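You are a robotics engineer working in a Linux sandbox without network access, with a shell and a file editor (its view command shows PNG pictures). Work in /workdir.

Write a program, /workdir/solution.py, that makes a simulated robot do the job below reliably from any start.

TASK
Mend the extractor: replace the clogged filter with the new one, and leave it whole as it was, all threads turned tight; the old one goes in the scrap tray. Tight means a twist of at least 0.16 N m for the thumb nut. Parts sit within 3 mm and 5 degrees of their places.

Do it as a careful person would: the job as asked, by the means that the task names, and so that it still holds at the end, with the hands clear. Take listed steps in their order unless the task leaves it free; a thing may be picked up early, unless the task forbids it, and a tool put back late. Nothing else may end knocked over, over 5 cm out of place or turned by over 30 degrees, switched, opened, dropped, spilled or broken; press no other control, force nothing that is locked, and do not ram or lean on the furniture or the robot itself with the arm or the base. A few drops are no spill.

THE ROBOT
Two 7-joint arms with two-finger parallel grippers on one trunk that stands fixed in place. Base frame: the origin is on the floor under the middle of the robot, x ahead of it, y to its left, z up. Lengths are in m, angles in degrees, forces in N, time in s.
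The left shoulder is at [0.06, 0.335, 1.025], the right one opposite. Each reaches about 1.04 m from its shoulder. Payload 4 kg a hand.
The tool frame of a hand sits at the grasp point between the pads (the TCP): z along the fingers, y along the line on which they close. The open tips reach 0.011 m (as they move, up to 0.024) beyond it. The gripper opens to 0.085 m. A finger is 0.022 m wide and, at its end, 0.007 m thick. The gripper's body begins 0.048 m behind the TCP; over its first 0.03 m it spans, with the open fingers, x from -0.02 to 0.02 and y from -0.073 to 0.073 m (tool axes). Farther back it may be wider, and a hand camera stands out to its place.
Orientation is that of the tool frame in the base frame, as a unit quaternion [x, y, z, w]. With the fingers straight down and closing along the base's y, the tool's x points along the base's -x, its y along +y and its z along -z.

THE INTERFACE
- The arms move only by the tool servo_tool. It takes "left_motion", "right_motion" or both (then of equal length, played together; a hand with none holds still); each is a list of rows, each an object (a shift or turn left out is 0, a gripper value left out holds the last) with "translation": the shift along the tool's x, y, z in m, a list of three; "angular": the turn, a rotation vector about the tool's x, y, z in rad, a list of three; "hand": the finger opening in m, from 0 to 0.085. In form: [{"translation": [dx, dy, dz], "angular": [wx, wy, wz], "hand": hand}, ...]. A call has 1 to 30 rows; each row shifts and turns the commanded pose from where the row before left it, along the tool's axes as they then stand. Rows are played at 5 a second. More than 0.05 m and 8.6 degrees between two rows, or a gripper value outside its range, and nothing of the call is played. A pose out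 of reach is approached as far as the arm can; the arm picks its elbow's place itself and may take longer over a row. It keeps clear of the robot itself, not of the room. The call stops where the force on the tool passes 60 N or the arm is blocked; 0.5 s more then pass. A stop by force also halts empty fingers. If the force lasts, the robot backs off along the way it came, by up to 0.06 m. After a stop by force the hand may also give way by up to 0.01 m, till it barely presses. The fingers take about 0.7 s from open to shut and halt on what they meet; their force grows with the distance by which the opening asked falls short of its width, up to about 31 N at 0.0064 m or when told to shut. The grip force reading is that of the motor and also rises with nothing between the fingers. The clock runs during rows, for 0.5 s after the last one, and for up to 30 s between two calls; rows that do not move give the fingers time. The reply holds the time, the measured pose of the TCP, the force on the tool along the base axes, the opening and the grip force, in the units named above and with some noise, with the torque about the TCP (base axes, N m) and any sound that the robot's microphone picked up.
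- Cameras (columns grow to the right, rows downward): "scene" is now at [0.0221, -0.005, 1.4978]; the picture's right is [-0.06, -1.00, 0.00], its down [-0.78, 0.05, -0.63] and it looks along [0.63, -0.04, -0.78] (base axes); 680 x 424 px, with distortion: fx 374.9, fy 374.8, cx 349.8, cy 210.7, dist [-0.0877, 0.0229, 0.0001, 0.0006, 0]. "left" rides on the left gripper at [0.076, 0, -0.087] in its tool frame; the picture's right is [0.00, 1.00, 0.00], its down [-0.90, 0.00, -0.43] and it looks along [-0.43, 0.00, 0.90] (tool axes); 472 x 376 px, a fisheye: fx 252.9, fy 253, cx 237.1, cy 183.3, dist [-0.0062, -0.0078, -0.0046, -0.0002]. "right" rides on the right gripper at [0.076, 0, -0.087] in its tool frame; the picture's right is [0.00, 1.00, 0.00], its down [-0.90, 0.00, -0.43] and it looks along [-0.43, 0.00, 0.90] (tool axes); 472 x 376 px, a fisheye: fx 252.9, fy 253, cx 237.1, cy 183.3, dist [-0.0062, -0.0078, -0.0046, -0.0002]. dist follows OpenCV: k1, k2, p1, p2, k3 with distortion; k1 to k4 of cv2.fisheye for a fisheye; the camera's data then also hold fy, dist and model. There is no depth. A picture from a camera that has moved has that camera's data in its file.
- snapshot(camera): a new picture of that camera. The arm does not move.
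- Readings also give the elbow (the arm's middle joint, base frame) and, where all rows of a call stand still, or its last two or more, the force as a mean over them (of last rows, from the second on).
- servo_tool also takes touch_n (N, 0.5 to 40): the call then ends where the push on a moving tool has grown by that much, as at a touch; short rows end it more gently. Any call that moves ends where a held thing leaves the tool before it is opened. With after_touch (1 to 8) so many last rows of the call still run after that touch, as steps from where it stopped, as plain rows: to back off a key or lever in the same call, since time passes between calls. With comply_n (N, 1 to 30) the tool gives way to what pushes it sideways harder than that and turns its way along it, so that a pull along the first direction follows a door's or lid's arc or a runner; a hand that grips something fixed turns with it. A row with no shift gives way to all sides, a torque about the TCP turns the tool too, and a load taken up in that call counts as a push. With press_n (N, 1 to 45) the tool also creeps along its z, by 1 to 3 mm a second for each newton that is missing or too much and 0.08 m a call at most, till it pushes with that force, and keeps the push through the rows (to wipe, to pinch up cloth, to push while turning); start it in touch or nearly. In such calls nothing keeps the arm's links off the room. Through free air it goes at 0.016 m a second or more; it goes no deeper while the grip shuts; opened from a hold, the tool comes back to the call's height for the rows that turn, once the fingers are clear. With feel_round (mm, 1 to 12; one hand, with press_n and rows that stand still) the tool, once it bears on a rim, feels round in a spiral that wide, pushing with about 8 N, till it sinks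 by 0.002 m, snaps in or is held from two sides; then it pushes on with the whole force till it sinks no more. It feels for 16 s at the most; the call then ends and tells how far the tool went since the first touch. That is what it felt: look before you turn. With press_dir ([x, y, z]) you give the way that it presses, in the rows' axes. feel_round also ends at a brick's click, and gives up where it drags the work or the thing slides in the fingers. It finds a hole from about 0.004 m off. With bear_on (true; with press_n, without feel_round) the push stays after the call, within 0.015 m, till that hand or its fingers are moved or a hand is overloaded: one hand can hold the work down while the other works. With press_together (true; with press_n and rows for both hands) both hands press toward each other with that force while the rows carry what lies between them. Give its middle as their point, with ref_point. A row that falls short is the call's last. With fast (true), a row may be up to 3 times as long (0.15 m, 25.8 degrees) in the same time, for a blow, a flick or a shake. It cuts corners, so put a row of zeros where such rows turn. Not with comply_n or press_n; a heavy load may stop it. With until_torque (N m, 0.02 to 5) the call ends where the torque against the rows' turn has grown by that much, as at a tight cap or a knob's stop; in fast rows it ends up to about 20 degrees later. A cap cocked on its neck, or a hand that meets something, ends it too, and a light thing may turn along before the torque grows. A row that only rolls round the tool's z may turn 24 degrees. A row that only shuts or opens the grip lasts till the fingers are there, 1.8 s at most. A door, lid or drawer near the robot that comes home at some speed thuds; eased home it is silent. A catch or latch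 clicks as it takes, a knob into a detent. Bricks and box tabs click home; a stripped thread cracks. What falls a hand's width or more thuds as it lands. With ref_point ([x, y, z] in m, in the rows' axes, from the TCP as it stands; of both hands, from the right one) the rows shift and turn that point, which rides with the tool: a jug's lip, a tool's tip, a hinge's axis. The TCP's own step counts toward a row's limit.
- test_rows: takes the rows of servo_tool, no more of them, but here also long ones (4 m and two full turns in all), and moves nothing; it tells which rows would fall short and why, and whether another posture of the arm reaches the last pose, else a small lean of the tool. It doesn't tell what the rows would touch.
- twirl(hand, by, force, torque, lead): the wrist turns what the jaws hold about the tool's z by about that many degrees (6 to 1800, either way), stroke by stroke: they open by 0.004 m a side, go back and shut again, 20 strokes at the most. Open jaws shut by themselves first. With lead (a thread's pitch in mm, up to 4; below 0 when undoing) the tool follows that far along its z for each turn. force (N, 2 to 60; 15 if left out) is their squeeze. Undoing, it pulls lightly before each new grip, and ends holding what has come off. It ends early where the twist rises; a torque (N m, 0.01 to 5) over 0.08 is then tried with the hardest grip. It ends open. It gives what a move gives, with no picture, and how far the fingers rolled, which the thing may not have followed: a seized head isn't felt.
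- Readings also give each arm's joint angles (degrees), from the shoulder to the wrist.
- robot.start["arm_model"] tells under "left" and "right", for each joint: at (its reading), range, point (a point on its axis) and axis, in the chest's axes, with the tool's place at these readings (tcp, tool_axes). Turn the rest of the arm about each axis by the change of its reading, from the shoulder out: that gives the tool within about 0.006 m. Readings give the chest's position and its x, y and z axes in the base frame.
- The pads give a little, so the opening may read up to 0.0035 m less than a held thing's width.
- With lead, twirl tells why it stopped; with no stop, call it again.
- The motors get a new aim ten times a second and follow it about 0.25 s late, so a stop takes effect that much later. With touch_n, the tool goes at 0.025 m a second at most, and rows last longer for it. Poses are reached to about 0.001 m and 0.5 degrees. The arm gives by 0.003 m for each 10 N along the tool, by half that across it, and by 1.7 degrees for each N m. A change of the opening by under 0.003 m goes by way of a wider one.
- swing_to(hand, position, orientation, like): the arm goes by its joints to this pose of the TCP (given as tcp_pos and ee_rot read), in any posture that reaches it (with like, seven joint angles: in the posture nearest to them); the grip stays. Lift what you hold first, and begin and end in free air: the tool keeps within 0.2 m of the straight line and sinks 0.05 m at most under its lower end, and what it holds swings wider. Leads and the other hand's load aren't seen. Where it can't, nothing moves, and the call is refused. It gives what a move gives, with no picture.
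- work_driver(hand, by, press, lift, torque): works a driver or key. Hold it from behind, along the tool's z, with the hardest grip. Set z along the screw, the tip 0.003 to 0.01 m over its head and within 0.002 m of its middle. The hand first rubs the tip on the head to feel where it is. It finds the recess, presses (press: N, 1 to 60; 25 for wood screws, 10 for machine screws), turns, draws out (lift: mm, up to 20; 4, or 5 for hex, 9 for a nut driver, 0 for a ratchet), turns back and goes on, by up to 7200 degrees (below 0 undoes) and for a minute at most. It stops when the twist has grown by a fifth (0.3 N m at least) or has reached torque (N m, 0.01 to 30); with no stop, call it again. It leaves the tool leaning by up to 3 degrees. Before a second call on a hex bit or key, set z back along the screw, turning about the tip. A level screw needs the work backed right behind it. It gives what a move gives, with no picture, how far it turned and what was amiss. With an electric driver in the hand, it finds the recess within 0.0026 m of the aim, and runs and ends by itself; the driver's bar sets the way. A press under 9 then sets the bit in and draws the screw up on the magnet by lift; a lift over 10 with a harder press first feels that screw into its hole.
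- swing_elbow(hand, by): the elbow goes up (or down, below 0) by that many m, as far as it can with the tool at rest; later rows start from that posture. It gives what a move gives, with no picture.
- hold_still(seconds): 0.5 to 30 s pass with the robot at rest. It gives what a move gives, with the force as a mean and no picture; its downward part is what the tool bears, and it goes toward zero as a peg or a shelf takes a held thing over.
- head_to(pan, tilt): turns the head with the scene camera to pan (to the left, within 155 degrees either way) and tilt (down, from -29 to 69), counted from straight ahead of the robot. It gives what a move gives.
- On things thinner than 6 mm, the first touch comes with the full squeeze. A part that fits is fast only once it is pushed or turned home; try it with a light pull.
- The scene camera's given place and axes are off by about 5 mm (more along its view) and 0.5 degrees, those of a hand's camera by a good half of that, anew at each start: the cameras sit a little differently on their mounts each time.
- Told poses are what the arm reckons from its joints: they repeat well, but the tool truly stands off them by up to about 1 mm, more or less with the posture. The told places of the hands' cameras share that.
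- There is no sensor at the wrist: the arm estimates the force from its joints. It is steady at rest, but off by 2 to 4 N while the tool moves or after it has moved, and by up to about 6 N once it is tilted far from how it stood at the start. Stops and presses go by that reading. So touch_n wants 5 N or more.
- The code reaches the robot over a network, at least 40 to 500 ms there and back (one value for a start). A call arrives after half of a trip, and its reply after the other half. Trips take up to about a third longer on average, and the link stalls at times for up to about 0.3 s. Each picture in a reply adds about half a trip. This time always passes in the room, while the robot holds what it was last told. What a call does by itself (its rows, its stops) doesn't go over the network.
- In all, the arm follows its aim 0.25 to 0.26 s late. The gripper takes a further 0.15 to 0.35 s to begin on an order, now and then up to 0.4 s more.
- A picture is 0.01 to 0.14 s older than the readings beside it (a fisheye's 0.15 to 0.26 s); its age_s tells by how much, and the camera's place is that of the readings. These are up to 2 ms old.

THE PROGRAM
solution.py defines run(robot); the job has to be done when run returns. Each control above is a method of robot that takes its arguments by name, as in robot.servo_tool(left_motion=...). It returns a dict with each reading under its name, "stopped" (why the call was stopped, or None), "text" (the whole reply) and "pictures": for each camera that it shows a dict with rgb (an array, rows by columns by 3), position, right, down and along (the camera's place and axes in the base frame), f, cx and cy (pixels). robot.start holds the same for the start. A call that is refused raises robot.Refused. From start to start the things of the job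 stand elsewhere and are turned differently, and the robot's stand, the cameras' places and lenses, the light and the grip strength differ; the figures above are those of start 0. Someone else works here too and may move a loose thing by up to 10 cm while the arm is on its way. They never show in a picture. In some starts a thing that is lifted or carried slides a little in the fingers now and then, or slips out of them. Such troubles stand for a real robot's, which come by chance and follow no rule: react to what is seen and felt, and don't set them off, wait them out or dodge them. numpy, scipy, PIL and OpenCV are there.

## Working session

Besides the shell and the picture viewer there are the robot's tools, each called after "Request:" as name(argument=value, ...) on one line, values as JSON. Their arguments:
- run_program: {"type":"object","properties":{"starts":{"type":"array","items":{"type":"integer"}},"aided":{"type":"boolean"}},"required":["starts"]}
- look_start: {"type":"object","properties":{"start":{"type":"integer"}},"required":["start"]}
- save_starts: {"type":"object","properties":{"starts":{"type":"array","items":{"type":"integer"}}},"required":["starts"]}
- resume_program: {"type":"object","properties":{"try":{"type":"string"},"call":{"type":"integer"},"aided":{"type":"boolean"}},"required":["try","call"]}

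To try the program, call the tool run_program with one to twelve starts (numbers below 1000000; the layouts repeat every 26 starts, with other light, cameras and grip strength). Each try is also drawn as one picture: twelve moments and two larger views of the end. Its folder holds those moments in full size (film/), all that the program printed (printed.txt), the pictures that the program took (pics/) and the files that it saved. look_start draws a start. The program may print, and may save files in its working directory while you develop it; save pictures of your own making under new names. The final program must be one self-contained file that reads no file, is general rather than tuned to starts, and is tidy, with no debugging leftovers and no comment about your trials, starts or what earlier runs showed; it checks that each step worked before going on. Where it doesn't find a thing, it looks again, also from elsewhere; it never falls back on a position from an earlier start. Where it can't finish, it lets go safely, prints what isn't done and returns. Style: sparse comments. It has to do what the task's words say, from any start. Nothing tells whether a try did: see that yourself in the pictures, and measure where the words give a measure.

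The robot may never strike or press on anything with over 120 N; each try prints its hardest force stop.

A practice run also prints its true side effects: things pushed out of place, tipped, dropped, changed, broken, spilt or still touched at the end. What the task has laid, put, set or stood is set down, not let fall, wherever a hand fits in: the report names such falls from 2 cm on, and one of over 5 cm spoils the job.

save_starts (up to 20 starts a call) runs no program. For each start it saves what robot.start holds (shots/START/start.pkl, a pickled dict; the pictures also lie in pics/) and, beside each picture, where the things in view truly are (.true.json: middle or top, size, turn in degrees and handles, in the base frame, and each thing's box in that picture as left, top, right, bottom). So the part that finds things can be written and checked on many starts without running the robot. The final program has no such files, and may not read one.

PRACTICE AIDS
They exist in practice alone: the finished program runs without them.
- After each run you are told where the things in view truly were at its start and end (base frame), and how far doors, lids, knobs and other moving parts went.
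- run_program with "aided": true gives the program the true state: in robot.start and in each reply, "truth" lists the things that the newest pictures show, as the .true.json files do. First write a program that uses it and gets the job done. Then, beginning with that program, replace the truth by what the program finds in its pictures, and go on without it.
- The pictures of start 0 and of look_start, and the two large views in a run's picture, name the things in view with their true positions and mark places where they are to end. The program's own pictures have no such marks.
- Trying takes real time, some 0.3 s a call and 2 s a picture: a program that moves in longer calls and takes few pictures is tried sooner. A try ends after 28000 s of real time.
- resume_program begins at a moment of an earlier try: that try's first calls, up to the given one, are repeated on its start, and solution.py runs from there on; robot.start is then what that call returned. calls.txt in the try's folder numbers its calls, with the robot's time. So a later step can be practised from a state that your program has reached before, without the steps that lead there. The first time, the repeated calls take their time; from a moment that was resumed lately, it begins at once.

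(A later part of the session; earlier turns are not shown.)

Request:
run_program(starts=[0,1,2,4,5,6,7,8,9,10,11,22], aided=true)

```text
start 0: the program ran to its end; ended at 995 s after 395 calls; force stops 0; side effects: none; picture: runs/014_start0/film.png
truly, at the start (base frame, m): new filter middle [0.57, -0.232, 0.752], turned 46.0 degrees; filter guard middle [0.648, 0.045, 0.83], turned -90.0 degrees; thumb nut middle [0.648, 0.118, 0.831], turned -90.0 degrees; thumb nut middle [0.648, -0.028, 0.831], turned -90.0 degrees; clogged filter middle [0.648, 0.045, 0.804], turned -90.0 degrees; scrap top [0.607, 0.272, 0.744], turned -86.0 degrees; scrap tray middle [0.607, 0.272, 0.755], turned -86.0 degrees; pink mailer left inner wall middle [0.598, -0.39, 0.741], turned to -0.0 degrees (shut 90.0, open 0.0); fume extractor middle [0.648, 0.045, 0.787], turned -90.0 degrees; pink mailer left front ear middle [0.52, -0.459, 0.741], turned to -0.0 degrees (shut 90.0, open 0.0); pink mailer left wall top middle [0.598, -0.42, 0.741], turned to -0.0 degrees (shut 90.0, open 0.0)
truly, at the end (base frame, m): new filter middle [0.648, 0.045, 0.804], turned 90.0 degrees; filter guard middle [0.648, 0.047, 0.83], turned -90.0 degrees; thumb nut middle [0.647, 0.119, 0.831], turned -18.0 degrees; thumb nut middle [0.648, -0.027, 0.831], turned 98.0 degrees; clogged filter middle [0.595, 0.271, 0.756], turned -86.0 degrees; scrap top [0.607, 0.272, 0.744], turned -86.0 degrees; pink mailer left front ear middle [0.52, -0.459, 0.741], turned to -0.0 degrees (shut 90.0, open 0.0); green lead middle [0.523, 0.522, 0.742]; pink mailer left inner wall middle [0.598, -0.39, 0.741], turned to -0.0 degrees (shut 90.0, open 0.0); pink mailer left wall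 top middle [0.598, -0.42, 0.741], turned to -0.0 degrees (shut 90.0, open 0.0); pink mailer left outer wall middle [0.598, -0.451, 0.741], turned to -0.0 degrees (shut 90.0, open 0.0); pink mailer front wall middle [0.519, -0.565, 0.741], turned to 0.0 degrees (shut 90.0, open 0.0); scrap tray middle [0.607, 0.272, 0.755], turned -86.0 degrees; red lead middle [0.623, 0.522, 0.742]; pink mailer middle [0.598, -0.565, 0.741], turned -90.0 degrees; green plug middle [0.501, 0.644, 0.746], turned -86.0 degrees
truly, parts that move: pink mailer left inner wall turns from 90 (shut) to 0 (open) degrees: -0 at the start, -0 to -0 on the way, -0 at the end; pink mailer left front ear turns from 90 (shut) to 0 (open) degrees: -0 at the start, -0 to -0 on the way, -0 at the end; pink mailer left wall top turns from 90 (shut) to 0 (open) degrees: -0 at the start, -0 to -0 on the way, -0 at the end; pink mailer left outer wall turns from 90 (shut) to 0 (open) degrees: -0 at the start, -0 to -0 on the way, -0 at the end; pink mailer front wall turns from 90 (shut) to 0 (open) degrees: 0 at the start, 0 to 0 on the way, 0 at the end; pink mailer left back ear turns from 90 (shut) to 0 (open) degrees: 0 at the start, 0 to 0 on the way, 0 at the end; pink mailer right front ear turns from 90 (shut) to 0 (open) degrees: -0 at the start, -0 to -0 on the way, -0 at the end; pink mailer left lid wing turns from 90 (shut) to 0 (open) degrees: 0 at the start, 0 to 0 on the way, 0 at the end
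Done: find the parts.
Done: calibrate the left camera.
Done: calibrate the right camera.
Done: take off the left thumb nut.
Done: take off the right thumb nut.
Done: take off the guard.
Done: put the clogged filter in the scrap tray.
Done: fit the new filter.
Done: fit the guard.
Done: fit and tighten the right thumb nut.
Done: fit and tighten the left thumb nut.
Done: see that the clogged filter is still in the scrap tray.
Done: clear the left hand.
Done: clear the right hand.

start 1: the program ran to its end; ended at 936 s after 421 calls; force stops 0; side effects: none; picture: runs/014_start1/film.png
truly, at the start (base frame, m): new filter middle [0.613, -0.253, 0.752], turned 132.0 degrees; filter guard middle [0.648, 0.045, 0.83], turned -90.0 degrees; thumb nut middle [0.648, 0.118, 0.831], turned -90.0 degrees; thumb nut middle [0.648, -0.028, 0.831], turned -90.0 degrees; clogged filter middle [0.648, 0.045, 0.804], turned -90.0 degrees; scrap top [0.594, 0.245, 0.744], turned -77.0 degrees; scrap tray middle [0.594, 0.245, 0.755], turned -77.0 degrees; fume extractor middle [0.648, 0.045, 0.787], turned -90.0 degrees; pink mailer left inner wall middle [0.598, -0.39, 0.741], turned to -0.0 degrees (shut 90.0, open 0.0); pink mailer left wall top middle [0.598, -0.42, 0.741], turned to -0.0 degrees (shut 90.0, open 0.0); pink mailer left front ear middle [0.52, -0.46, 0.741], turned to -0.0 degrees (shut 90.0, open 0.0); pink mailer left outer wall middle [0.598, -0.451, 0.741], turned to -0.0 degrees (shut 90.0, open 0.0); pink mailer left back ear middle [0.676, -0.46, 0.741], turned to 0.0 degrees (shut 90.0, open 0.0); green lead middle [0.523, 0.522, 0.742]; leaflet middle [0.887, 0.058, 0.873], turned -97.0 degrees; red lead middle [0.623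, 0.522, 0.742]
truly, at the end (base frame, m): new filter middle [0.647, 0.046, 0.804], turned 90.0 degrees; filter guard middle [0.648, 0.045, 0.83], turned -90.0 degrees; thumb nut middle [0.648, 0.118, 0.831], turned -16.0 degrees; thumb nut middle [0.647, -0.028, 0.831], turned 98.0 degrees; clogged filter middle [0.583, 0.242, 0.756], turned -77.0 degrees; scrap top [0.595, 0.245, 0.744], turned -77.0 degrees; pink mailer left front ear middle [0.52, -0.46, 0.741], turned to -0.0 degrees (shut 90.0, open 0.0); green lead middle [0.523, 0.522, 0.742]; pink mailer left inner wall middle [0.598, -0.39, 0.741], turned to -0.0 degrees (shut 90.0, open 0.0); pink mailer left wall top middle [0.598, -0.42, 0.741], turned to -0.0 degrees (shut 90.0, open 0.0); pink mailer left outer wall middle [0.598, -0.451, 0.741], turned to -0.0 degrees (shut 90.0, open 0.0); pink mailer front wall middle [0.519, -0.565, 0.741], turned to 0.0 degrees (shut 90.0, open 0.0); scrap tray middle [0.595, 0.245, 0.755], turned -77.0 degrees; red lead middle [0.623, 0.522, 0.742]; pink mailer middle [0.598, -0.565, 0.741], turned -90.0 degrees; green plug middle [0.501, 0.644, 0.746], turned -86.0 degrees
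truly, parts that move: pink mailer left inner wall turns from 90 (shut) to 0 (open) degrees: -0 at the start, -0 to -0 on the way, -0 at the end; pink mailer left wall top turns from 90 (shut) to 0 (open) degrees: -0 at the start, -0 to -0 on the way, -0 at the end; pink mailer left front ear turns from 90 (shut) to 0 (open) degrees: -0 at the start, -0 to -0 on the way, -0 at the end; pink mailer left outer wall turns from 90 (shut) to 0 (open) degrees: -0 at the start, -0 to -0 on the way, -0 at the end; pink mailer left back ear turns from 90 (shut) to 0 (open) degrees: 0 at the start, 0 to 0 on the way, 0 at the end; pink mailer front wall turns from 90 (shut) to 0 (open) degrees: 0 at the start, 0 to 0 on the way, 0 at the end; pink mailer left lid wing turns from 90 (shut) to 0 (open) degrees: 0 at the start, 0 to 0 on the way, 0 at the end; pink mailer back wall turns from 90 (shut) to 0 (open) degrees: -0 at the start, -0 to -0 on the way, -0 at the end
Done: find the parts.
Done: calibrate the left camera.
Done: calibrate the right camera.
Done: take off the left thumb nut.
Done: take off the right thumb nut.
Done: take off the guard.
Done: put the clogged filter in the scrap tray.
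Done: fit the new filter.
Done: fit the guard.
Done: fit and tighten the right thumb nut.
Done: fit and tighten the left thumb nut.
Done: see that the clogged filter is still in the scrap tray.
Done: clear the left hand.
Done: clear the right hand.

start 2: the program ran to its end; ended at 1287 s after 544 calls; force stops 0; side effects: none; picture: runs/014_start2/film.png
truly, at the start (base frame, m): new filter middle [0.706, -0.274, 0.752], turned 174.0 degrees; filter guard middle [0.698, -0.055, 0.83], turned -90.0 degrees; thumb nut middle [0.698, 0.018, 0.831], turned -90.0 degrees; thumb nut middle [0.698, -0.128, 0.831], turned -90.0 degrees; clogged filter middle [0.698, -0.055, 0.804], turned -90.0 degrees; scrap top [0.71, 0.158, 0.744], turned -96.0 degrees; fume extractor middle [0.698, -0.055, 0.787], turned -90.0 degrees; scrap tray middle [0.71, 0.158, 0.755], turned -96.0 degrees; pink mailer left inner wall middle [0.648, -0.49, 0.741], turned to -0.0 degrees (shut 90.0, open 0.0)
truly, at the end (base frame, m): new filter middle [0.697, -0.056, 0.804], turned 90.0 degrees; filter guard middle [0.699, -0.055, 0.83], turned -90.0 degrees; thumb nut middle [0.698, 0.018, 0.831], turned -109.0 degrees; thumb nut middle [0.698, -0.128, 0.831], turned 101.0 degrees; clogged filter middle [0.704, 0.159, 0.756], turned -95.0 degrees; scrap top [0.717, 0.158, 0.744], turned -95.0 degrees; green lead middle [0.573, 0.422, 0.742]; green plug middle [0.551, 0.544, 0.746], turned -86.0 degrees; green plug middle [0.595, 0.544, 0.746], turned -98.0 degrees; pink mailer left front ear middle [0.57, -0.56, 0.741], turned to -0.0 degrees (shut 90.0, open 0.0); pink mailer left inner wall middle [0.648, -0.49, 0.741], turned to -0.0 degrees (shut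 90.0, open 0.0); red lead middle [0.673, 0.422, 0.742]; pink mailer left wall top middle [0.648, -0.52, 0.741], turned to -0.0 degrees (shut 90.0, open 0.0); red plug middle [0.651, 0.544, 0.746], turned -82.0 degrees; pink mailer left outer wall middle [0.648, -0.551, 0.741], turned to -0.0 degrees (shut 90.0, open 0.0); red plug middle [0.695, 0.544, 0.746], turned -96.0 degrees
truly, parts that move: pink mailer left inner wall turns from 90 (shut) to 0 (open) degrees: -0 at the start, -0 to -0 on the way, -0 at the end; pink mailer left front ear turns from 90 (shut) to 0 (open) degrees: -0 at the start, -0 to -0 on the way, -0 at the end; pink mailer left wall top turns from 90 (shut) to 0 (open) degrees: -0 at the start, -0 to -0 on the way, -0 at the end; pink mailer left outer wall turns from 90 (shut) to 0 (open) degrees: -0 at the start, -0 to -0 on the way, -0 at the end; pink mailer front wall turns from 90 (shut) to 0 (open) degrees: 0 at the start, 0 to 0 on the way, 0 at the end; pink mailer left back ear turns from 90 (shut) to 0 (open) degrees: 0 at the start, 0 to 0 on the way, 0 at the end; pink mailer left lid wing turns from 90 (shut) to 0 (open) degrees: 0 at the start, 0 to 0 on the way, 0 at the end; pink mailer back wall turns from 90 (shut) to 0 (open) degrees: -0 at the start, -0 to -0 on the way, -0 at the end
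Done: find the parts.
Done: calibrate the right camera.
Done: calibrate the left camera.
Done: take off the left thumb nut.
Done: take off the right thumb nut.
Done: take off the guard.
Trying to put the clogged filter in the scrap tray: the clogged filter slipped out of the fingers
Trying to put the clogged filter in the scrap tray: the fingers do not get down beside the clogged filter
Trying to put the clogged filter in the scrap tray: the fingers do not get down beside the clogged filter
Trying to put the clogged filter in the scrap tray: the clogged filter is no longer there
Trying to put the clogged filter in the scrap tray: the clogged filter is no longer there
Trying to put the clogged filter in the scrap tray: the clogged filter is no longer there
Done: put the clogged filter in the scrap tray.
Trying to fit the new filter: the new filter is no longer there
Done: fit the new filter.
Done: fit the guard.
Done: fit and tighten the right thumb nut.
Done: fit and tighten the left thumb nut.
Done: see that the clogged filter is still in the scrap tray.
Done: clear the left hand.
Done: clear the right hand.

start 4: the program ran to its end; ended at 939 s after 410 calls; force stops 0; side effects: none; picture: runs/014_start4/film.png
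truly, at the start (base frame, m): new filter middle [0.71, -0.299, 0.752], turned -6.0 degrees; filter guard middle [0.698, -0.055, 0.83], turned -90.0 degrees; thumb nut middle [0.698, 0.018, 0.831], turned -90.0 degrees; thumb nut middle [0.698, -0.128, 0.831], turned -90.0 degrees; clogged filter middle [0.698, -0.055, 0.804], turned -90.0 degrees; scrap top [0.629, 0.15, 0.744], turned -87.0 degrees; scrap tray middle [0.629, 0.15, 0.755], turned -87.0 degrees; green lead middle [0.573, 0.422, 0.742]; fume extractor middle [0.698, -0.055, 0.787], turned -90.0 degrees; pink mailer left inner wall middle [0.648, -0.49, 0.741], turned to -0.0 degrees (shut 90.0, open 0.0); pink mailer left front ear middle [0.57, -0.56, 0.741], turned to -0.0 degrees (shut 90.0, open 0.0); pink mailer left wall top middle [0.648, -0.52, 0.741], turned to -0.0 degrees (shut 90.0, open 0.0); red lead middle [0.673, 0.422, 0.742]; pink mailer left outer wall middle [0.648, -0.551, 0.741], turned to -0.0 degrees (shut 90.0, open 0.0)
truly, at the end (base frame, m): new filter middle [0.697, -0.055, 0.804], turned -90.0 degrees; filter guard middle [0.698, -0.055, 0.83], turned -90.0 degrees; thumb nut middle [0.698, 0.018, 0.831], turned -84.0 degrees; thumb nut middle [0.697, -0.128, 0.831], turned 98.0 degrees; clogged filter middle [0.618, 0.15, 0.756], turned -87.0 degrees; scrap top [0.629, 0.15, 0.744], turned -87.0 degrees; green lead middle [0.573, 0.422, 0.742]; green plug middle [0.551, 0.544, 0.746], turned -86.0 degrees; pink mailer left front ear middle [0.57, -0.56, 0.741], turned to -0.0 degrees (shut 90.0, open 0.0); green plug middle [0.595, 0.544, 0.746], turned -98.0 degrees; pink mailer left inner wall middle [0.648, -0.49, 0.741], turned to -0.0 degrees (shut 90.0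, open 0.0); red lead middle [0.673, 0.422, 0.742]; pink mailer left wall top middle [0.648, -0.52, 0.741], turned to -0.0 degrees (shut 90.0, open 0.0); red plug middle [0.651, 0.544, 0.746], turned -82.0 degrees; pink mailer left outer wall middle [0.648, -0.551, 0.741], turned to -0.0 degrees (shut 90.0, open 0.0); pink mailer front wall middle [0.569, -0.665, 0.741], turned to 0.0 degrees (shut 90.0, open 0.0)
truly, parts that move: pink mailer left inner wall turns from 90 (shut) to 0 (open) degrees: -0 at the start, -0 to -0 on the way, -0 at the end; pink mailer left front ear turns from 90 (shut) to 0 (open) degrees: -0 at the start, -0 to -0 on the way, -0 at the end; pink mailer left wall top turns from 90 (shut) to 0 (open) degrees: -0 at the start, -0 to -0 on the way, -0 at the end; pink mailer left outer wall turns from 90 (shut) to 0 (open) degrees: -0 at the start, -0 to -0 on the way, -0 at the end; pink mailer front wall turns from 90 (shut) to 0 (open) degrees: 0 at the start, 0 to 0 on the way, 0 at the end; pink mailer left back ear turns from 90 (shut) to 0 (open) degrees: 0 at the start, 0 to 0 on the way, 0 at the end; pink mailer left lid wing turns from 90 (shut) to 0 (open) degrees: 0 at the start, 0 to 0 on the way, 0 at the end
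Done: find the parts.
Done: calibrate the right camera.
Done: calibrate the left camera.
Done: take off the left thumb nut.
Done: take off the right thumb nut.
Done: take off the guard.
Done: put the clogged filter in the scrap tray.
Done: fit the new filter.
Done: fit the guard.
Done: fit and tighten the right thumb nut.
Done: fit and tighten the left thumb nut.
Done: see that the clogged filter is still in the scrap tray.
Done: clear the left hand.
Done: clear the right hand.

start 5: the program ran to its end; ended at 988 s after 400 calls; force stops 0; side effects: none; picture: runs/014_start5/film.png
truly, at the start (base frame, m): new filter middle [0.768, -0.233, 0.752], turned -75.0 degrees; filter guard middle [0.648, -0.005, 0.83], turned -90.0 degrees; thumb nut middle [0.648, 0.068, 0.831], turned -90.0 degrees; thumb nut middle [0.648, -0.078, 0.831], turned -90.0 degrees; clogged filter middle [0.648, -0.005, 0.804], turned -90.0 degrees; scrap top [0.605, 0.22, 0.744], turned -93.0 degrees; fume extractor middle [0.648, -0.005, 0.787], turned -90.0 degrees; scrap tray middle [0.605, 0.22, 0.755], turned -93.0 degrees; pink mailer left inner wall middle [0.598, -0.44, 0.741], turned to -0.0 degrees (shut 90.0, open 0.0); pink mailer left wall top middle [0.598, -0.47, 0.741], turned to -0.0 degrees (shut 90.0, open 0.0); pink mailer left front ear middle [0.52, -0.509, 0.741], turned to -0.0 degrees (shut 90.0, open 0.0); pink mailer left outer wall middle [0.598, -0.501, 0.741], turned to -0.0 degrees (shut 90.0, open 0.0); pink mailer left back ear middle [0.676, -0.509, 0.741], turned to 0.0 degrees (shut 90.0, open 0.0); green lead middle [0.523, 0.472, 0.742]
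truly, at the end (base frame, m): new filter middle [0.648, -0.005, 0.804], turned 90.0 degrees; filter guard middle [0.648, -0.005, 0.83], turned -90.0 degrees; thumb nut middle [0.647, 0.068, 0.831], turned -17.0 degrees; thumb nut middle [0.648, -0.078, 0.831], turned 98.0 degrees; clogged filter middle [0.593, 0.22, 0.756], turned -93.0 degrees; scrap top [0.605, 0.22, 0.744], turned -93.0 degrees; green lead middle [0.523, 0.472, 0.742]; pink mailer left front ear middle [0.52, -0.509, 0.741], turned to -0.0 degrees (shut 90.0, open 0.0); pink mailer left inner wall middle [0.598, -0.44, 0.741], turned to -0.0 degrees (shut 90.0, open 0.0); pink mailer left wall top middle [0.598, -0.47, 0.741], turned to -0.0 degrees (shut 90.0, open 0.0); green plug middle [0.501, 0.594, 0.746], turned -86.0 degrees; pink mailer left outer wall middle [0.598, -0.501, 0.741], turned to -0.0 degrees (shut 90.0, open 0.0); red lead middle [0.623, 0.472, 0.742]; green plug middle [0.545, 0.594, 0.746], turned -98.0 degrees; pink mailer front wall middle [0.519, -0.615, 0.741], turned to 0.0 degrees (shut 90.0, open 0.0); scrap tray middle [0.605, 0.22, 0.755], turned -93.0 degrees
truly, parts that move: pink mailer left inner wall turns from 90 (shut) to 0 (open) degrees: -0 at the start, -0 to -0 on the way, -0 at the end; pink mailer left wall top turns from 90 (shut) to 0 (open) degrees: -0 at the start, -0 to -0 on the way, -0 at the end; pink mailer left front ear turns from 90 (shut) to 0 (open) degrees: -0 at the start, -0 to -0 on the way, -0 at the end; pink mailer left outer wall turns from 90 (shut) to 0 (open) degrees: -0 at the start, -0 to -0 on the way, -0 at the end; pink mailer left back ear turns from 90 (shut) to 0 (open) degrees: 0 at the start, 0 to 0 on the way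, 0 at the end; pink mailer front wall turns from 90 (shut) to 0 (open) degrees: 0 at the start, 0 to 0 on the way, 0 at the end; pink mailer left lid wing turns from 90 (shut) to 0 (open) degrees: 0 at the start, 0 to 0 on the way, 0 at the end
Done: find the parts.
Done: calibrate the left camera.
Done: calibrate the right camera.
Done: take off the left thumb nut.
Done: take off the right thumb nut.
Done: take off the guard.
Done: put the clogged filter in the scrap tray.
Done: fit the new filter.
Done: fit the guard.
Done: fit and tighten the right thumb nut.
Done: fit and tighten the left thumb nut.
Done: see that the clogged filter is still in the scrap tray.
Done: clear the left hand.
Done: clear the right hand.

start 6: the program ran to its end; ended at 1328 s after 530 calls; force stops 0; side effects: none; picture: runs/014_start6/film.png
truly, at the start (base frame, m): new filter middle [0.631, -0.26, 0.752], turned -149.0 degrees; filter guard middle [0.698, -0.005, 0.83], turned -90.0 degrees; thumb nut middle [0.698, 0.068, 0.831], turned -90.0 degrees; thumb nut middle [0.698, -0.078, 0.831], turned -90.0 degrees; clogged filter middle [0.698, -0.005, 0.804], turned -90.0 degrees; scrap top [0.684, 0.213, 0.744], turned -85.0 degrees; scrap tray middle [0.684, 0.213, 0.755], turned -85.0 degrees; fume extractor middle [0.698, -0.005, 0.787], turned -90.0 degrees; green lead middle [0.573, 0.472, 0.742]; pink mailer left inner wall middle [0.648, -0.44, 0.741], turned to -0.0 degrees (shut 90.0, open 0.0); pink mailer left front ear middle [0.57, -0.51, 0.741], turned to -0.0 degrees (shut 90.0, open 0.0); pink mailer left wall top middle [0.648, -0.47, 0.741], turned to -0.0 degrees (shut 90.0, open 0.0); red lead middle [0.673, 0.472, 0.742];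 pink mailer left outer wall middle [0.648, -0.501, 0.741], turned to -0.0 degrees (shut 90.0, open 0.0)
truly, at the end (base frame, m): new filter middle [0.698, -0.006, 0.804], turned -93.0 degrees; filter guard middle [0.698, -0.005, 0.83], turned -93.0 degrees; thumb nut middle [0.701, 0.067, 0.831], turned -19.0 degrees; thumb nut middle [0.694, -0.079, 0.831], turned -64.0 degrees; clogged filter middle [0.674, 0.212, 0.756], turned -84.0 degrees; scrap top [0.684, 0.213, 0.744], turned -85.0 degrees; green lead middle [0.573, 0.472, 0.742]; pink mailer left front ear middle [0.57, -0.51, 0.741], turned to -0.0 degrees (shut 90.0, open 0.0); green plug middle [0.551, 0.594, 0.746], turned -86.0 degrees; pink mailer left inner wall middle [0.648, -0.44, 0.741], turned to -0.0 degrees (shut 90.0, open 0.0); pink mailer left wall top middle [0.648, -0.47, 0.741], turned to -0.0 degrees (shut 90.0, open 0.0); pink mailer left outer wall middle [0.648, -0.501, 0.741], turned to -0.0 degrees (shut 90.0, open 0.0); green plug middle [0.595, 0.594, 0.746], turned -98.0 degrees; red lead middle [0.673, 0.472, 0.742]; pink mailer front wall middle [0.569, -0.615, 0.741], turned to 0.0 degrees (shut 90.0, open 0.0); red plug middle [0.651, 0.594, 0.746], turned -82.0 degrees
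truly, parts that move: pink mailer left inner wall turns from 90 (shut) to 0 (open) degrees: -0 at the start, -0 to -0 on the way, -0 at the end; pink mailer left front ear turns from 90 (shut) to 0 (open) degrees: -0 at the start, -0 to -0 on the way, -0 at the end; pink mailer left wall top turns from 90 (shut) to 0 (open) degrees: -0 at the start, -0 to -0 on the way, -0 at the end; pink mailer left outer wall turns from 90 (shut) to 0 (open) degrees: -0 at the start, -0 to -0 on the way, -0 at the end; pink mailer front wall turns from 90 (shut) to 0 (open) degrees: 0 at the start, 0 to 0 on the way, 0 at the end; pink mailer left back ear turns from 90 (shut) to 0 (open) degrees: 0 at the start, 0 to 0 on the way, 0 at the end; pink mailer left lid wing turns from 90 (shut) to 0 (open) degrees: 0 at the start, 0 to 0 on the way, 0 at the end; pink mailer back wall turns from 90 (shut) to 0 (open) degrees: -0 at the start, -0 to -0 on the way, -0 at the end
Done: find the parts.
Done: calibrate the right camera.
Done: calibrate the left camera.
Done: take off the left thumb nut.
Done: take off the right thumb nut.
Done: take off the guard.
Trying to put the clogged filter in the scrap tray: the clogged filter is not to be seen
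Done: put the clogged filter in the scrap tray.
Done: fit the new filter.
Done: fit the guard.
Done: fit and tighten the right thumb nut.
Trying to fit and tighten the left thumb nut: the left arm does not get where it should
Trying to fit and tighten the left thumb nut: the thumb nut is stuck
Trying to fit and tighten the left thumb nut: the thumb nut is stuck
Done: fit and tighten the left thumb nut.
Trying to see that the clogged filter is still in the scrap tray: the clogged filter is not to be seen
Done: see that the clogged filter is still in the scrap tray.
Done: clear the left hand.
Done: clear the right hand.

start 7: the program ran to its end; ended at 910 s after 410 calls; force stops 0; side effects: none; picture: runs/014_start7/film.png
truly, at the start (base frame, m): new filter middle [0.75, -0.286, 0.752], turned 127.0 degrees; filter guard middle [0.698, -0.055, 0.83], turned -90.0 degrees; thumb nut middle [0.698, 0.018, 0.831], turned -90.0 degrees; thumb nut middle [0.698, -0.128, 0.831], turned -90.0 degrees; clogged filter middle [0.698, -0.055, 0.804], turned -90.0 degrees; scrap top [0.709, 0.152, 0.744], turned -104.0 degrees; fume extractor middle [0.698, -0.055, 0.787], turned -90.0 degrees; pink mailer left inner wall middle [0.648, -0.49, 0.741], turned to -0.0 degrees (shut 90.0, open 0.0)
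truly, at the end (base frame, m): new filter middle [0.696, -0.054, 0.804], turned -90.0 degrees; filter guard middle [0.697, -0.055, 0.83], turned -90.0 degrees; thumb nut middle [0.697, 0.018, 0.831], turned -115.0 degrees; thumb nut middle [0.696, -0.128, 0.831], turned 102.0 degrees; clogged filter middle [0.697, 0.153, 0.756], turned -103.0 degrees; scrap top [0.709, 0.152, 0.744], turned -104.0 degrees; green lead middle [0.573, 0.422, 0.742]; green plug middle [0.551, 0.544, 0.746], turned -86.0 degrees; pink mailer left front ear middle [0.57, -0.56, 0.741], turned to -0.0 degrees (shut 90.0, open 0.0); green plug middle [0.595, 0.544, 0.746], turned -98.0 degrees; pink mailer left inner wall middle [0.648, -0.49, 0.741], turned to -0.0 degrees (shut 90.0, open 0.0); red lead middle [0.673, 0.422, 0.742]; pink mailer left wall top middle [0.648, -0.52, 0.741], turned to -0.0 degrees (shut 90.0, open 0.0); red plug middle [0.651, 0.544, 0.746], turned -82.0 degrees; pink mailer left outer wall middle [0.648, -0.551, 0.741], turned to -0.0 degrees (shut 90.0, open 0.0); pink mailer front wall middle [0.569, -0.665, 0.741], turned to 0.0 degrees (shut 90.0, open 0.0)
truly, parts that move: pink mailer left inner wall turns from 90 (shut) to 0 (open) degrees: -0 at the start, -0 to -0 on the way, -0 at the end; pink mailer left front ear turns from 90 (shut) to 0 (open) degrees: -0 at the start, -0 to -0 on the way, -0 at the end; pink mailer left wall top turns from 90 (shut) to 0 (open) degrees: -0 at the start, -0 to -0 on the way, -0 at the end; pink mailer left outer wall turns from 90 (shut) to 0 (open) degrees: -0 at the start, -0 to -0 on the way, -0 at the end; pink mailer front wall turns from 90 (shut) to 0 (open) degrees: 0 at the start, 0 to 0 on the way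, 0 at the end; pink mailer left back ear turns from 90 (shut) to 0 (open) degrees: 0 at the start, 0 to 0 on the way, 0 at the end; pink mailer left lid wing turns from 90 (shut) to 0 (open) degrees: 0 at the start, 0 to 0 on the way, 0 at the end; pink mailer back wall turns from 90 (shut) to 0 (open) degrees: -0 at the start, -0 to -0 on the way, -0 at the end
Done: find the parts.
Done: calibrate the right camera.
Done: calibrate the left camera.
Done: take off the left thumb nut.
Done: take off the right thumb nut.
Done: take off the guard.
Done: put the clogged filter in the scrap tray.
Done: fit the new filter.
Done: fit the guard.
Done: fit and tighten the right thumb nut.
Done: fit and tighten the left thumb nut.
Done: see that the clogged filter is still in the scrap tray.
Done: clear the left hand.
Done: clear the right hand.

start 8: the program ran to its end; ended at 976 s after 393 calls; force stops 0; side effects: none; picture: runs/014_start8/film.png
truly, at the start (base frame, m): new filter middle [0.643, -0.341, 0.752], turned -37.0 degrees; filter guard middle [0.698, -0.055, 0.83], turned -90.0 degrees; thumb nut middle [0.698, 0.018, 0.831], turned -90.0 degrees; thumb nut middle [0.698, -0.128, 0.831], turned -90.0 degrees; clogged filter middle [0.698, -0.055, 0.804], turned -90.0 degrees; scrap top [0.705, 0.133, 0.744], turned -89.0 degrees; scrap tray middle [0.705, 0.133, 0.755], turned -89.0 degrees; pink mailer left inner wall middle [0.648, -0.49, 0.741], turned to -0.0 degrees (shut 90.0, open 0.0)
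truly, at the end (base frame, m): new filter middle [0.698, -0.054, 0.804], turned -90.0 degrees; filter guard middle [0.698, -0.054, 0.83], turned -90.0 degrees; thumb nut middle [0.698, 0.018, 0.831], turned -107.0 degrees; thumb nut middle [0.698, -0.128, 0.831], turned 97.0 degrees; clogged filter middle [0.694, 0.133, 0.756], turned -90.0 degrees; scrap top [0.705, 0.133, 0.744], turned -89.0 degrees; green lead middle [0.573, 0.422, 0.742]; green plug middle [0.551, 0.544, 0.746], turned -86.0 degrees; pink mailer left front ear middle [0.57, -0.56, 0.741], turned to -0.0 degrees (shut 90.0, open 0.0); green plug middle [0.595, 0.544, 0.746], turned -98.0 degrees; pink mailer left inner wall middle [0.648, -0.49, 0.741], turned to -0.0 degrees (shut 90.0, open 0.0); red lead middle [0.673, 0.422, 0.742]; pink mailer left wall top middle [0.648, -0.52, 0.741], turned to -0.0 degrees (shut 90.0, open 0.0); red plug middle [0.651, 0.544, 0.746], turned -82.0 degrees; pink mailer left outer wall middle [0.648, -0.551, 0.741], turned to -0.0 degrees (shut 90.0, open 0.0); pink mailer front wall middle [0.569, -0.665, 0.741], turned to 0.0 degrees (shut 90.0, open 0.0)
truly, parts that move: pink mailer left inner wall turns from 90 (shut) to 0 (open) degrees: -0 at the start, -0 to -0 on the way, -0 at the end; pink mailer left front ear turns from 90 (shut) to 0 (open) degrees: -0 at the start, -0 to -0 on the way, -0 at the end; pink mailer left wall top turns from 90 (shut) to 0 (open) degrees: -0 at the start, -0 to -0 on the way, -0 at the end; pink mailer left outer wall turns from 90 (shut) to 0 (open) degrees: -0 at the start, -0 to -0 on the way, -0 at the end; pink mailer front wall turns from 90 (shut) to 0 (open) degrees: 0 at the start, 0 to 0 on the way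, 0 at the end; pink mailer left back ear turns from 90 (shut) to 0 (open) degrees: 0 at the start, 0 to 0 on the way, 0 at the end; pink mailer left lid wing turns from 90 (shut) to 0 (open) degrees: 0 at the start, 0 to 0 on the way, 0 at the end; pink mailer back wall turns from 90 (shut) to 0 (open) degrees: -0 at the start, -0 to -0 on the way, -0 at the end
Done: find the parts.
Done: calibrate the right camera.
Done: calibrate the left camera.
Done: take off the left thumb nut.
Done: take off the right thumb nut.
Done: take off the guard.
Done: put the clogged filter in the scrap tray.
Done: fit the new filter.
Done: fit the guard.
Done: fit and tighten the right thumb nut.
Done: fit and tighten the left thumb nut.
Done: see that the clogged filter is still in the scrap tray.
Done: clear the left hand.
Done: clear the right hand.

start 9: the program ran to its end; ended at 990 s after 429 calls; force stops 0; side effects: none; picture: runs/014_start9/film.png
truly, at the start (base frame, m): new filter middle [0.603, -0.299, 0.752], turned 10.0 degrees; filter guard middle [0.648, -0.055, 0.83], turned -90.0 degrees; thumb nut middle [0.648, 0.018, 0.831], turned -90.0 degrees; thumb nut middle [0.648, -0.128, 0.831], turned -90.0 degrees; clogged filter middle [0.648, -0.055, 0.804], turned -90.0 degrees; scrap top [0.687, 0.148, 0.744], turned -85.0 degrees; scrap tray middle [0.687, 0.148, 0.755], turned -85.0 degrees; fume extractor middle [0.648, -0.055, 0.787], turned -90.0 degrees; green lead middle [0.523, 0.422, 0.742]; red lead middle [0.623, 0.422, 0.742]; pink mailer left inner wall middle [0.598, -0.49, 0.741], turned to -0.0 degrees (shut 90.0, open 0.0); pink mailer left wall top middle [0.598, -0.52, 0.741], turned to -0.0 degrees (shut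 90.0, open 0.0); pink mailer left front ear middle [0.52, -0.56, 0.741], turned to -0.0 degrees (shut 90.0, open 0.0); pink mailer left outer wall middle [0.598, -0.551, 0.741], turned to -0.0 degrees (shut 90.0, open 0.0)
truly, at the end (base frame, m): new filter middle [0.647, -0.054, 0.804], turned 90.0 degrees; filter guard middle [0.648, -0.055, 0.83], turned -90.0 degrees; thumb nut middle [0.648, 0.018, 0.831], turned -19.0 degrees; thumb nut middle [0.647, -0.128, 0.831], turned 101.0 degrees; clogged filter middle [0.675, 0.147, 0.756], turned -85.0 degrees; scrap top [0.687, 0.148, 0.744], turned -85.0 degrees; green lead middle [0.523, 0.422, 0.742]; green plug middle [0.501, 0.544, 0.746], turned -86.0 degrees; green plug middle [0.545, 0.544, 0.746], turned -98.0 degrees; pink mailer left front ear middle [0.52, -0.56, 0.741], turned to -0.0 degrees (shut 90.0, open 0.0); pink mailer left inner wall middle [0.598, -0.49, 0.741], turned to -0.0 degrees (shut 90.0, open 0.0); red lead middle [0.623, 0.422, 0.742]; pink mailer left wall top middle [0.598, -0.52, 0.741], turned to -0.0 degrees (shut 90.0, open 0.0); red plug middle [0.601, 0.544, 0.746], turned -82.0 degrees; pink mailer left outer wall middle [0.598, -0.551, 0.741], turned to -0.0 degrees (shut 90.0, open 0.0); red plug middle [0.645, 0.544, 0.746], turned -96.0 degrees
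truly, parts that move: pink mailer left inner wall turns from 90 (shut) to 0 (open) degrees: -0 at the start, -0 to -0 on the way, -0 at the end; pink mailer left wall top turns from 90 (shut) to 0 (open) degrees: -0 at the start, -0 to -0 on the way, -0 at the end; pink mailer left front ear turns from 90 (shut) to 0 (open) degrees: -0 at the start, -0 to -0 on the way, -0 at the end; pink mailer left outer wall turns from 90 (shut) to 0 (open) degrees: -0 at the start, -0 to -0 on the way, -0 at the end; pink mailer front wall turns from 90 (shut) to 0 (open) degrees: 0 at the start, 0 to 0 on the way, 0 at the end; pink mailer left back ear turns from 90 (shut) to 0 (open) degrees: 0 at the start, 0 to 0 on the way, 0 at the end; pink mailer left lid wing turns from 90 (shut) to 0 (open) degrees: 0 at the start, 0 to 0 on the way, 0 at the end
Done: find the parts.
Done: calibrate the right camera.
Done: calibrate the left camera.
Done: take off the left thumb nut.
Done: take off the right thumb nut.
Trying to take off the guard: the guard slipped out of the fingers
Done: take off the guard.
Done: put the clogged filter in the scrap tray.
Done: fit the new filter.
Done: fit the guard.
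Done: fit and tighten the right thumb nut.
Done: fit and tighten the left thumb nut.
Done: see that the clogged filter is still in the scrap tray.
Done: clear the left hand.
Done: clear the right hand.

start 10: the program ran to its end; ended at 899 s after 411 calls; force stops 0; side effects: none; picture: runs/014_start10/film.png
truly, at the start (base frame, m): new filter middle [0.644, -0.257, 0.752], turned -132.0 degrees; filter guard middle [0.648, -0.055, 0.83], turned -90.0 degrees; thumb nut middle [0.648, 0.018, 0.831], turned -90.0 degrees; thumb nut middle [0.648, -0.128, 0.831], turned -90.0 degrees; clogged filter middle [0.648, -0.055, 0.804], turned -90.0 degrees; scrap top [0.576, 0.166, 0.744], turned -89.0 degrees; scrap tray middle [0.576, 0.166, 0.755], turned -89.0 degrees; fume extractor middle [0.648, -0.055, 0.787], turned -90.0 degrees; pink mailer left inner wall middle [0.598, -0.49, 0.741], turned to -0.0 degrees (shut 90.0, open 0.0); pink mailer left wall top middle [0.598, -0.52, 0.741], turned to -0.0 degrees (shut 90.0, open 0.0)
truly, at the end (base frame, m): new filter middle [0.648, -0.054, 0.804], turned -90.0 degrees; filter guard middle [0.648, -0.054, 0.83], turned -90.0 degrees; thumb nut middle [0.647, 0.018, 0.831], turned -9.0 degrees; thumb nut middle [0.648, -0.128, 0.831], turned 114.0 degrees; clogged filter middle [0.565, 0.166, 0.756], turned -89.0 degrees; scrap top [0.576, 0.166, 0.744], turned -89.0 degrees; green lead middle [0.523, 0.422, 0.742]; green plug middle [0.501, 0.544, 0.746], turned -86.0 degrees; green plug middle [0.545, 0.544, 0.746], turned -98.0 degrees; pink mailer left front ear middle [0.52, -0.56, 0.741], turned to -0.0 degrees (shut 90.0, open 0.0); pink mailer left inner wall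 middle [0.598, -0.49, 0.741], turned to -0.0 degrees (shut 90.0, open 0.0); red lead middle [0.623, 0.422, 0.742]; pink mailer left wall top middle [0.598, -0.52, 0.741], turned to -0.0 degrees (shut 90.0, open 0.0); red plug middle [0.601, 0.544, 0.746], turned -82.0 degrees; pink mailer left outer wall middle [0.598, -0.551, 0.741], turned to -0.0 degrees (shut 90.0, open 0.0); red plug middle [0.645, 0.544, 0.746], turned -96.0 degrees
truly, parts that move: pink mailer left inner wall turns from 90 (shut) to 0 (open) degrees: -0 at the start, -0 to -0 on the way, -0 at the end; pink mailer left wall top turns from 90 (shut) to 0 (open) degrees: -0 at the start, -0 to -0 on the way, -0 at the end; pink mailer left front ear turns from 90 (shut) to 0 (open) degrees: -0 at the start, -0 to -0 on the way, -0 at the end; pink mailer left outer wall turns from 90 (shut) to 0 (open) degrees: -0 at the start, -0 to -0 on the way, -0 at the end; pink mailer front wall turns from 90 (shut) to 0 (open) degrees: 0 at the start, 0 to 0 on the way, 0 at the end; pink mailer left back ear turns from 90 (shut) to 0 (open) degrees: 0 at the start, 0 to 0 on the way, 0 at the end; pink mailer left lid wing turns from 90 (shut) to 0 (open) degrees: 0 at the start, 0 to 0 on the way, 0 at the end
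Done: find the parts.
Done: calibrate the right camera.
Done: calibrate the left camera.
Done: take off the left thumb nut.
Done: take off the right thumb nut.
Done: take off the guard.
Done: put the clogged filter in the scrap tray.
Done: fit the new filter.
Done: fit the guard.
Done: fit and tighten the right thumb nut.
Done: fit and tighten the left thumb nut.
Done: see that the clogged filter is still in the scrap tray.
Done: clear the left hand.
Done: clear the right hand.

start 11: the program ran to its end; ended at 949 s after 414 calls; force stops 0; side effects: none; picture: runs/014_start11/film.png
truly, at the start (base frame, m): new filter middle [0.587, -0.255, 0.752], turned 91.0 degrees; filter guard middle [0.598, 0.045, 0.83], turned -90.0 degrees; thumb nut middle [0.598, 0.118, 0.831], turned -90.0 degrees; thumb nut middle [0.598, -0.028, 0.831], turned -90.0 degrees; clogged filter middle [0.598, 0.045, 0.804], turned -90.0 degrees; scrap top [0.683, 0.256, 0.744], turned -97.0 degrees; fume extractor middle [0.598, 0.045, 0.787], turned -90.0 degrees; scrap tray middle [0.683, 0.256, 0.755], turned -97.0 degrees
truly, at the end (base frame, m): new filter middle [0.597, 0.048, 0.804], turned 92.0 degrees; filter guard middle [0.597, 0.047, 0.83], turned -88.0 degrees; thumb nut middle [0.594, 0.12, 0.831], turned -17.0 degrees; thumb nut middle [0.598, -0.026, 0.831], turned 102.0 degrees; clogged filter middle [0.67, 0.257, 0.756], turned -97.0 degrees; scrap top [0.683, 0.256, 0.744], turned -97.0 degrees; pink mailer left front ear middle [0.47, -0.459, 0.741], turned to -0.0 degrees (shut 90.0, open 0.0); pink mailer left inner wall middle [0.548, -0.39, 0.741], turned to -0.0 degrees (shut 90.0, open 0.0); green lead middle [0.473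, 0.522, 0.742]; pink mailer left wall top middle [0.548, -0.42, 0.741], turned to -0.0 degrees (shut 90.0, open 0.0); pink mailer left outer wall middle [0.548, -0.451, 0.741], turned to -0.0 degrees (shut 90.0, open 0.0); pink mailer front wall middle [0.469, -0.565, 0.741], turned to 0.0 degrees (shut 90.0, open 0.0); red lead middle [0.573, 0.522, 0.742]; pink mailer middle [0.548, -0.565, 0.741], turned -90.0 degrees; pink mailer left back ear middle [0.626, -0.46, 0.741], turned to 0.0 degrees (shut 90.0, open 0.0); green plug middle [0.451, 0.644, 0.746], turned -86.0 degrees
truly, parts that move: pink mailer left front ear turns from 90 (shut) to 0 (open) degrees: -0 at the start, -0 to -0 on the way, -0 at the end; pink mailer left inner wall turns from 90 (shut) to 0 (open) degrees: -0 at the start, -0 to -0 on the way, -0 at the end; pink mailer left wall top turns from 90 (shut) to 0 (open) degrees: -0 at the start, -0 to -0 on the way, -0 at the end; pink mailer left outer wall turns from 90 (shut) to 0 (open) degrees: -0 at the start, -0 to -0 on the way, -0 at the end; pink mailer front wall turns from 90 (shut) to 0 (open) degrees: 0 at the start, 0 to 0 on the way, 0 at the end; pink mailer left back ear turns from 90 (shut) to 0 (open) degrees: 0 at the start, 0 to 0 on the way, 0 at the end; pink mailer back wall turns from 90 (shut) to 0 (open) degrees: -0 at the start, -0 to -0 on the way, -0 at the end; pink mailer left lid wing turns from 90 (shut) to 0 (open) degrees: 0 at the start, 0 to 0 on the way, 0 at the end
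Done: find the parts.
Done: calibrate the left camera.
Trying to calibrate the right camera: the guard is not where it was
Done: calibrate the right camera.
Done: take off the left thumb nut.
Trying to take off the right thumb nut: the thumb nut slipped out of the fingers
Done: take off the right thumb nut.
Done: take off the guard.
Done: put the clogged filter in the scrap tray.
Done: fit the new filter.
Done: fit the guard.
Done: fit and tighten the right thumb nut.
Done: fit and tighten the left thumb nut.
Done: see that the clogged filter is still in the scrap tray.
Done: clear the left hand.
Done: clear the right hand.

start 22: the program ran to its end; ended at 990 s after 414 calls; force stops 0; side effects: none; picture: runs/014_start22/film.png
truly, at the start (base frame, m): new filter middle [0.759, -0.212, 0.752], turned 140.0 degrees; filter guard middle [0.698, 0.045, 0.83], turned -90.0 degrees; thumb nut middle [0.698, 0.118, 0.831], turned -90.0 degrees; thumb nut middle [0.698, -0.028, 0.831], turned -90.0 degrees; clogged filter middle [0.698, 0.045, 0.804], turned -90.0 degrees; scrap top [0.72, 0.242, 0.744], turned -101.0 degrees; pink mailer left inner wall middle [0.648, -0.39, 0.741], turned to -0.0 degrees (shut 90.0, open 0.0); pink mailer left wall top middle [0.648, -0.42, 0.741], turned to -0.0 degrees (shut 90.0, open 0.0); pink mailer left front ear middle [0.57, -0.46, 0.741], turned to -0.0 degrees (shut 90.0, open 0.0); pink mailer left outer wall middle [0.648, -0.451, 0.741], turned to -0.0 degrees (shut 90.0, open 0.0); fume extractor middle [0.698, 0.045, 0.787], turned -90.0 degrees; scrap tray middle [0.72, 0.242, 0.755], turned -101.0 degrees
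truly, at the end (base frame, m): new filter middle [0.698, 0.046, 0.804], turned -90.0 degrees; filter guard middle [0.698, 0.045, 0.83], turned -90.0 degrees; thumb nut middle [0.698, 0.118, 0.831], turned -16.0 degrees; thumb nut middle [0.697, -0.028, 0.831], turned 102.0 degrees; clogged filter middle [0.708, 0.244, 0.756], turned -102.0 degrees; scrap top [0.72, 0.242, 0.744], turned -101.0 degrees; pink mailer left front ear middle [0.57, -0.46, 0.741], turned to -0.0 degrees (shut 90.0, open 0.0); green lead middle [0.573, 0.522, 0.742]; pink mailer front wall middle [0.569, -0.565, 0.741], turned to 0.0 degrees (shut 90.0, open 0.0); pink mailer left inner wall middle [0.648, -0.39, 0.741], turned to -0.0 degrees (shut 90.0, open 0.0); pink mailer left wall top middle [0.648, -0.42, 0.741], turned to -0.0 degrees (shut 90.0, open 0.0); pink mailer left outer wall middle [0.648, -0.451, 0.741], turned to -0.0 degrees (shut 90.0, open 0.0); green plug middle [0.551, 0.644, 0.746], turned -86.0 degrees; red lead middle [0.673, 0.522, 0.742]; pink mailer middle [0.648, -0.565, 0.741], turned -90.0 degrees; pink mailer right front ear middle [0.57, -0.671, 0.741], turned to -0.0 degrees (shut 90.0, open 0.0)
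truly, parts that move: pink mailer left inner wall turns from 90 (shut) to 0 (open) degrees: -0 at the start, -0 to -0 on the way, -0 at the end; pink mailer left wall top turns from 90 (shut) to 0 (open) degrees: -0 at the start, -0 to -0 on the way, -0 at the end; pink mailer left front ear turns from 90 (shut) to 0 (open) degrees: -0 at the start, -0 to -0 on the way, -0 at the end; pink mailer left outer wall turns from 90 (shut) to 0 (open) degrees: -0 at the start, -0 to -0 on the way, -0 at the end; pink mailer front wall turns from 90 (shut) to 0 (open) degrees: 0 at the start, 0 to 0 on the way, 0 at the end; pink mailer right front ear turns from 90 (shut) to 0 (open) degrees: -0 at the start, -0 to -0 on the way, -0 at the end; pink mailer left back ear turns from 90 (shut) to 0 (open) degrees: 0 at the start, 0 to 0 on the way, 0 at the end; pink mailer left lid wing turns from 90 (shut) to 0 (open) degrees: 0 at the start, 0 to 0 on the way, 0 at the end
Done: find the parts.
Done: calibrate the left camera.
Done: calibrate the right camera.
Done: take off the left thumb nut.
Done: take off the right thumb nut.
Done: take off the guard.
Done: put the clogged filter in the scrap tray.
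Done: fit the new filter.
Trying to fit the guard: the guard is no longer there
Done: fit the guard.
Done: fit and tighten the right thumb nut.
Done: fit and tighten the left thumb nut.
Done: see that the clogged filter is still in the scrap tray.
Done: clear the left hand.
Done: clear the right hand.
```

```bash
cd /workdir; for s in 0 1 2 4 5 6 7 8 9 10 11 22; do echo -n "$s: "; awk '/fit_onto right guard|fit_onto left guard/{f=1} f&&/hold thumb nut/{y=$(NF-2)} f&&/ release /{printf "placed %s; ",y; f=0} /twirl.*torque.: 0.2/{match($0,/gap [0-9.]+ [0-9.]+/); r=$0; sub(/.*fingers rolled., /,"",r); sub(/\).*/,"",r); printf "tw(%s%s) ", r, ($0~/rose to the torque/?"T":"")} /-> nut_rise/{printf "rise %.1f | ", $NF*1000}' runs/014_start$s/log.txt; grep 'until_torque' runs/014_start$s/log.txt | sed 's/.* gap [0-9.]* \([0-9.]*\).*/\1/' | sort -n | tail -1; done
echo; grep -h pleats runs/014_start*/log.txt | awk '{printf "%s %s; ", $4, $0~/max/?substr($0,index($0,"max")+4,4):""} END{print ""}'
```

```text
0: placed 122.0; tw(2.0T) rise -0.2 | placed 15.0; tw(2.0T) rise -0.1 | 31.3
1: placed 120.0; tw(2.0T) rise -0.6 | placed 15.0; tw(2.0T) rise -0.2 | 44.4
2: placed 131.0; tw(2.0T) rise -0.8 | placed -71.0; tw(2.0T) rise -0.2 | 30.4
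4: placed 131.0; tw(360.0) tw(360.0) tw(1.0T) rise -0.3 | placed -75.0; tw(2.0T) rise -0.1 | 34.2
5: placed 132.0; tw(360.0) tw(1.0T) rise -0.7 | placed 14.0; tw(1.0T) rise -0.4 | 37.2
6: placed -28.0; tw(360.0) tw(193.0T) rise -0.0 | placed 11.0; placed 8.0; tw(2.0T) rise 0.2 | 33.3
7: placed 134.0; tw(1.0T) rise -0.3 | placed -75.0; tw(11.0T) rise -0.4 | 44.2
8: placed 133.0; tw(2.0T) rise -0.2 | placed -60.0; tw(0.0T) rise 0.2 | 29.3
9: placed 135.0; tw(2.0T) rise -0.8 | placed 15.0; tw(2.0T) rise -0.7 | 31.5
10: placed 135.0; tw(2.0T) rise 0.1 | placed 16.0; tw(360.0) tw(360.0) tw(11.0T) rise -0.1 | 42.2
11: placed 136.0; tw(31.0T) rise -0.1 | placed 12.0; tw(1.0T) rise -0.2 | 31.2
22: placed 136.0; tw(1.0T) rise 0.3 | placed 14.0; tw(2.0T) rise 0.2 | 40.2

True 0.62; True 0.86; True 0.83; True 0.50; True 0.73; True 0.80; True 0.55; True 0.89; True 0.87; True 0.76; False 0.32; True 0.86; True 0.84; True 0.71; True 0.39; True 0.84; True 0.77; True 0.45; True 0.80; True 0.66; True 0.56; True 0.91; True 0.81; True 0.56; True 0.89; True 0.84; False 0.22; True 0.67; True 0.86; True 0.63; False 0.21; True 0.59; True 0.88; True 0.72; True 0.40; True 0.93; True 0.83; True 0.44; True 0.86; True 0.80; 
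```

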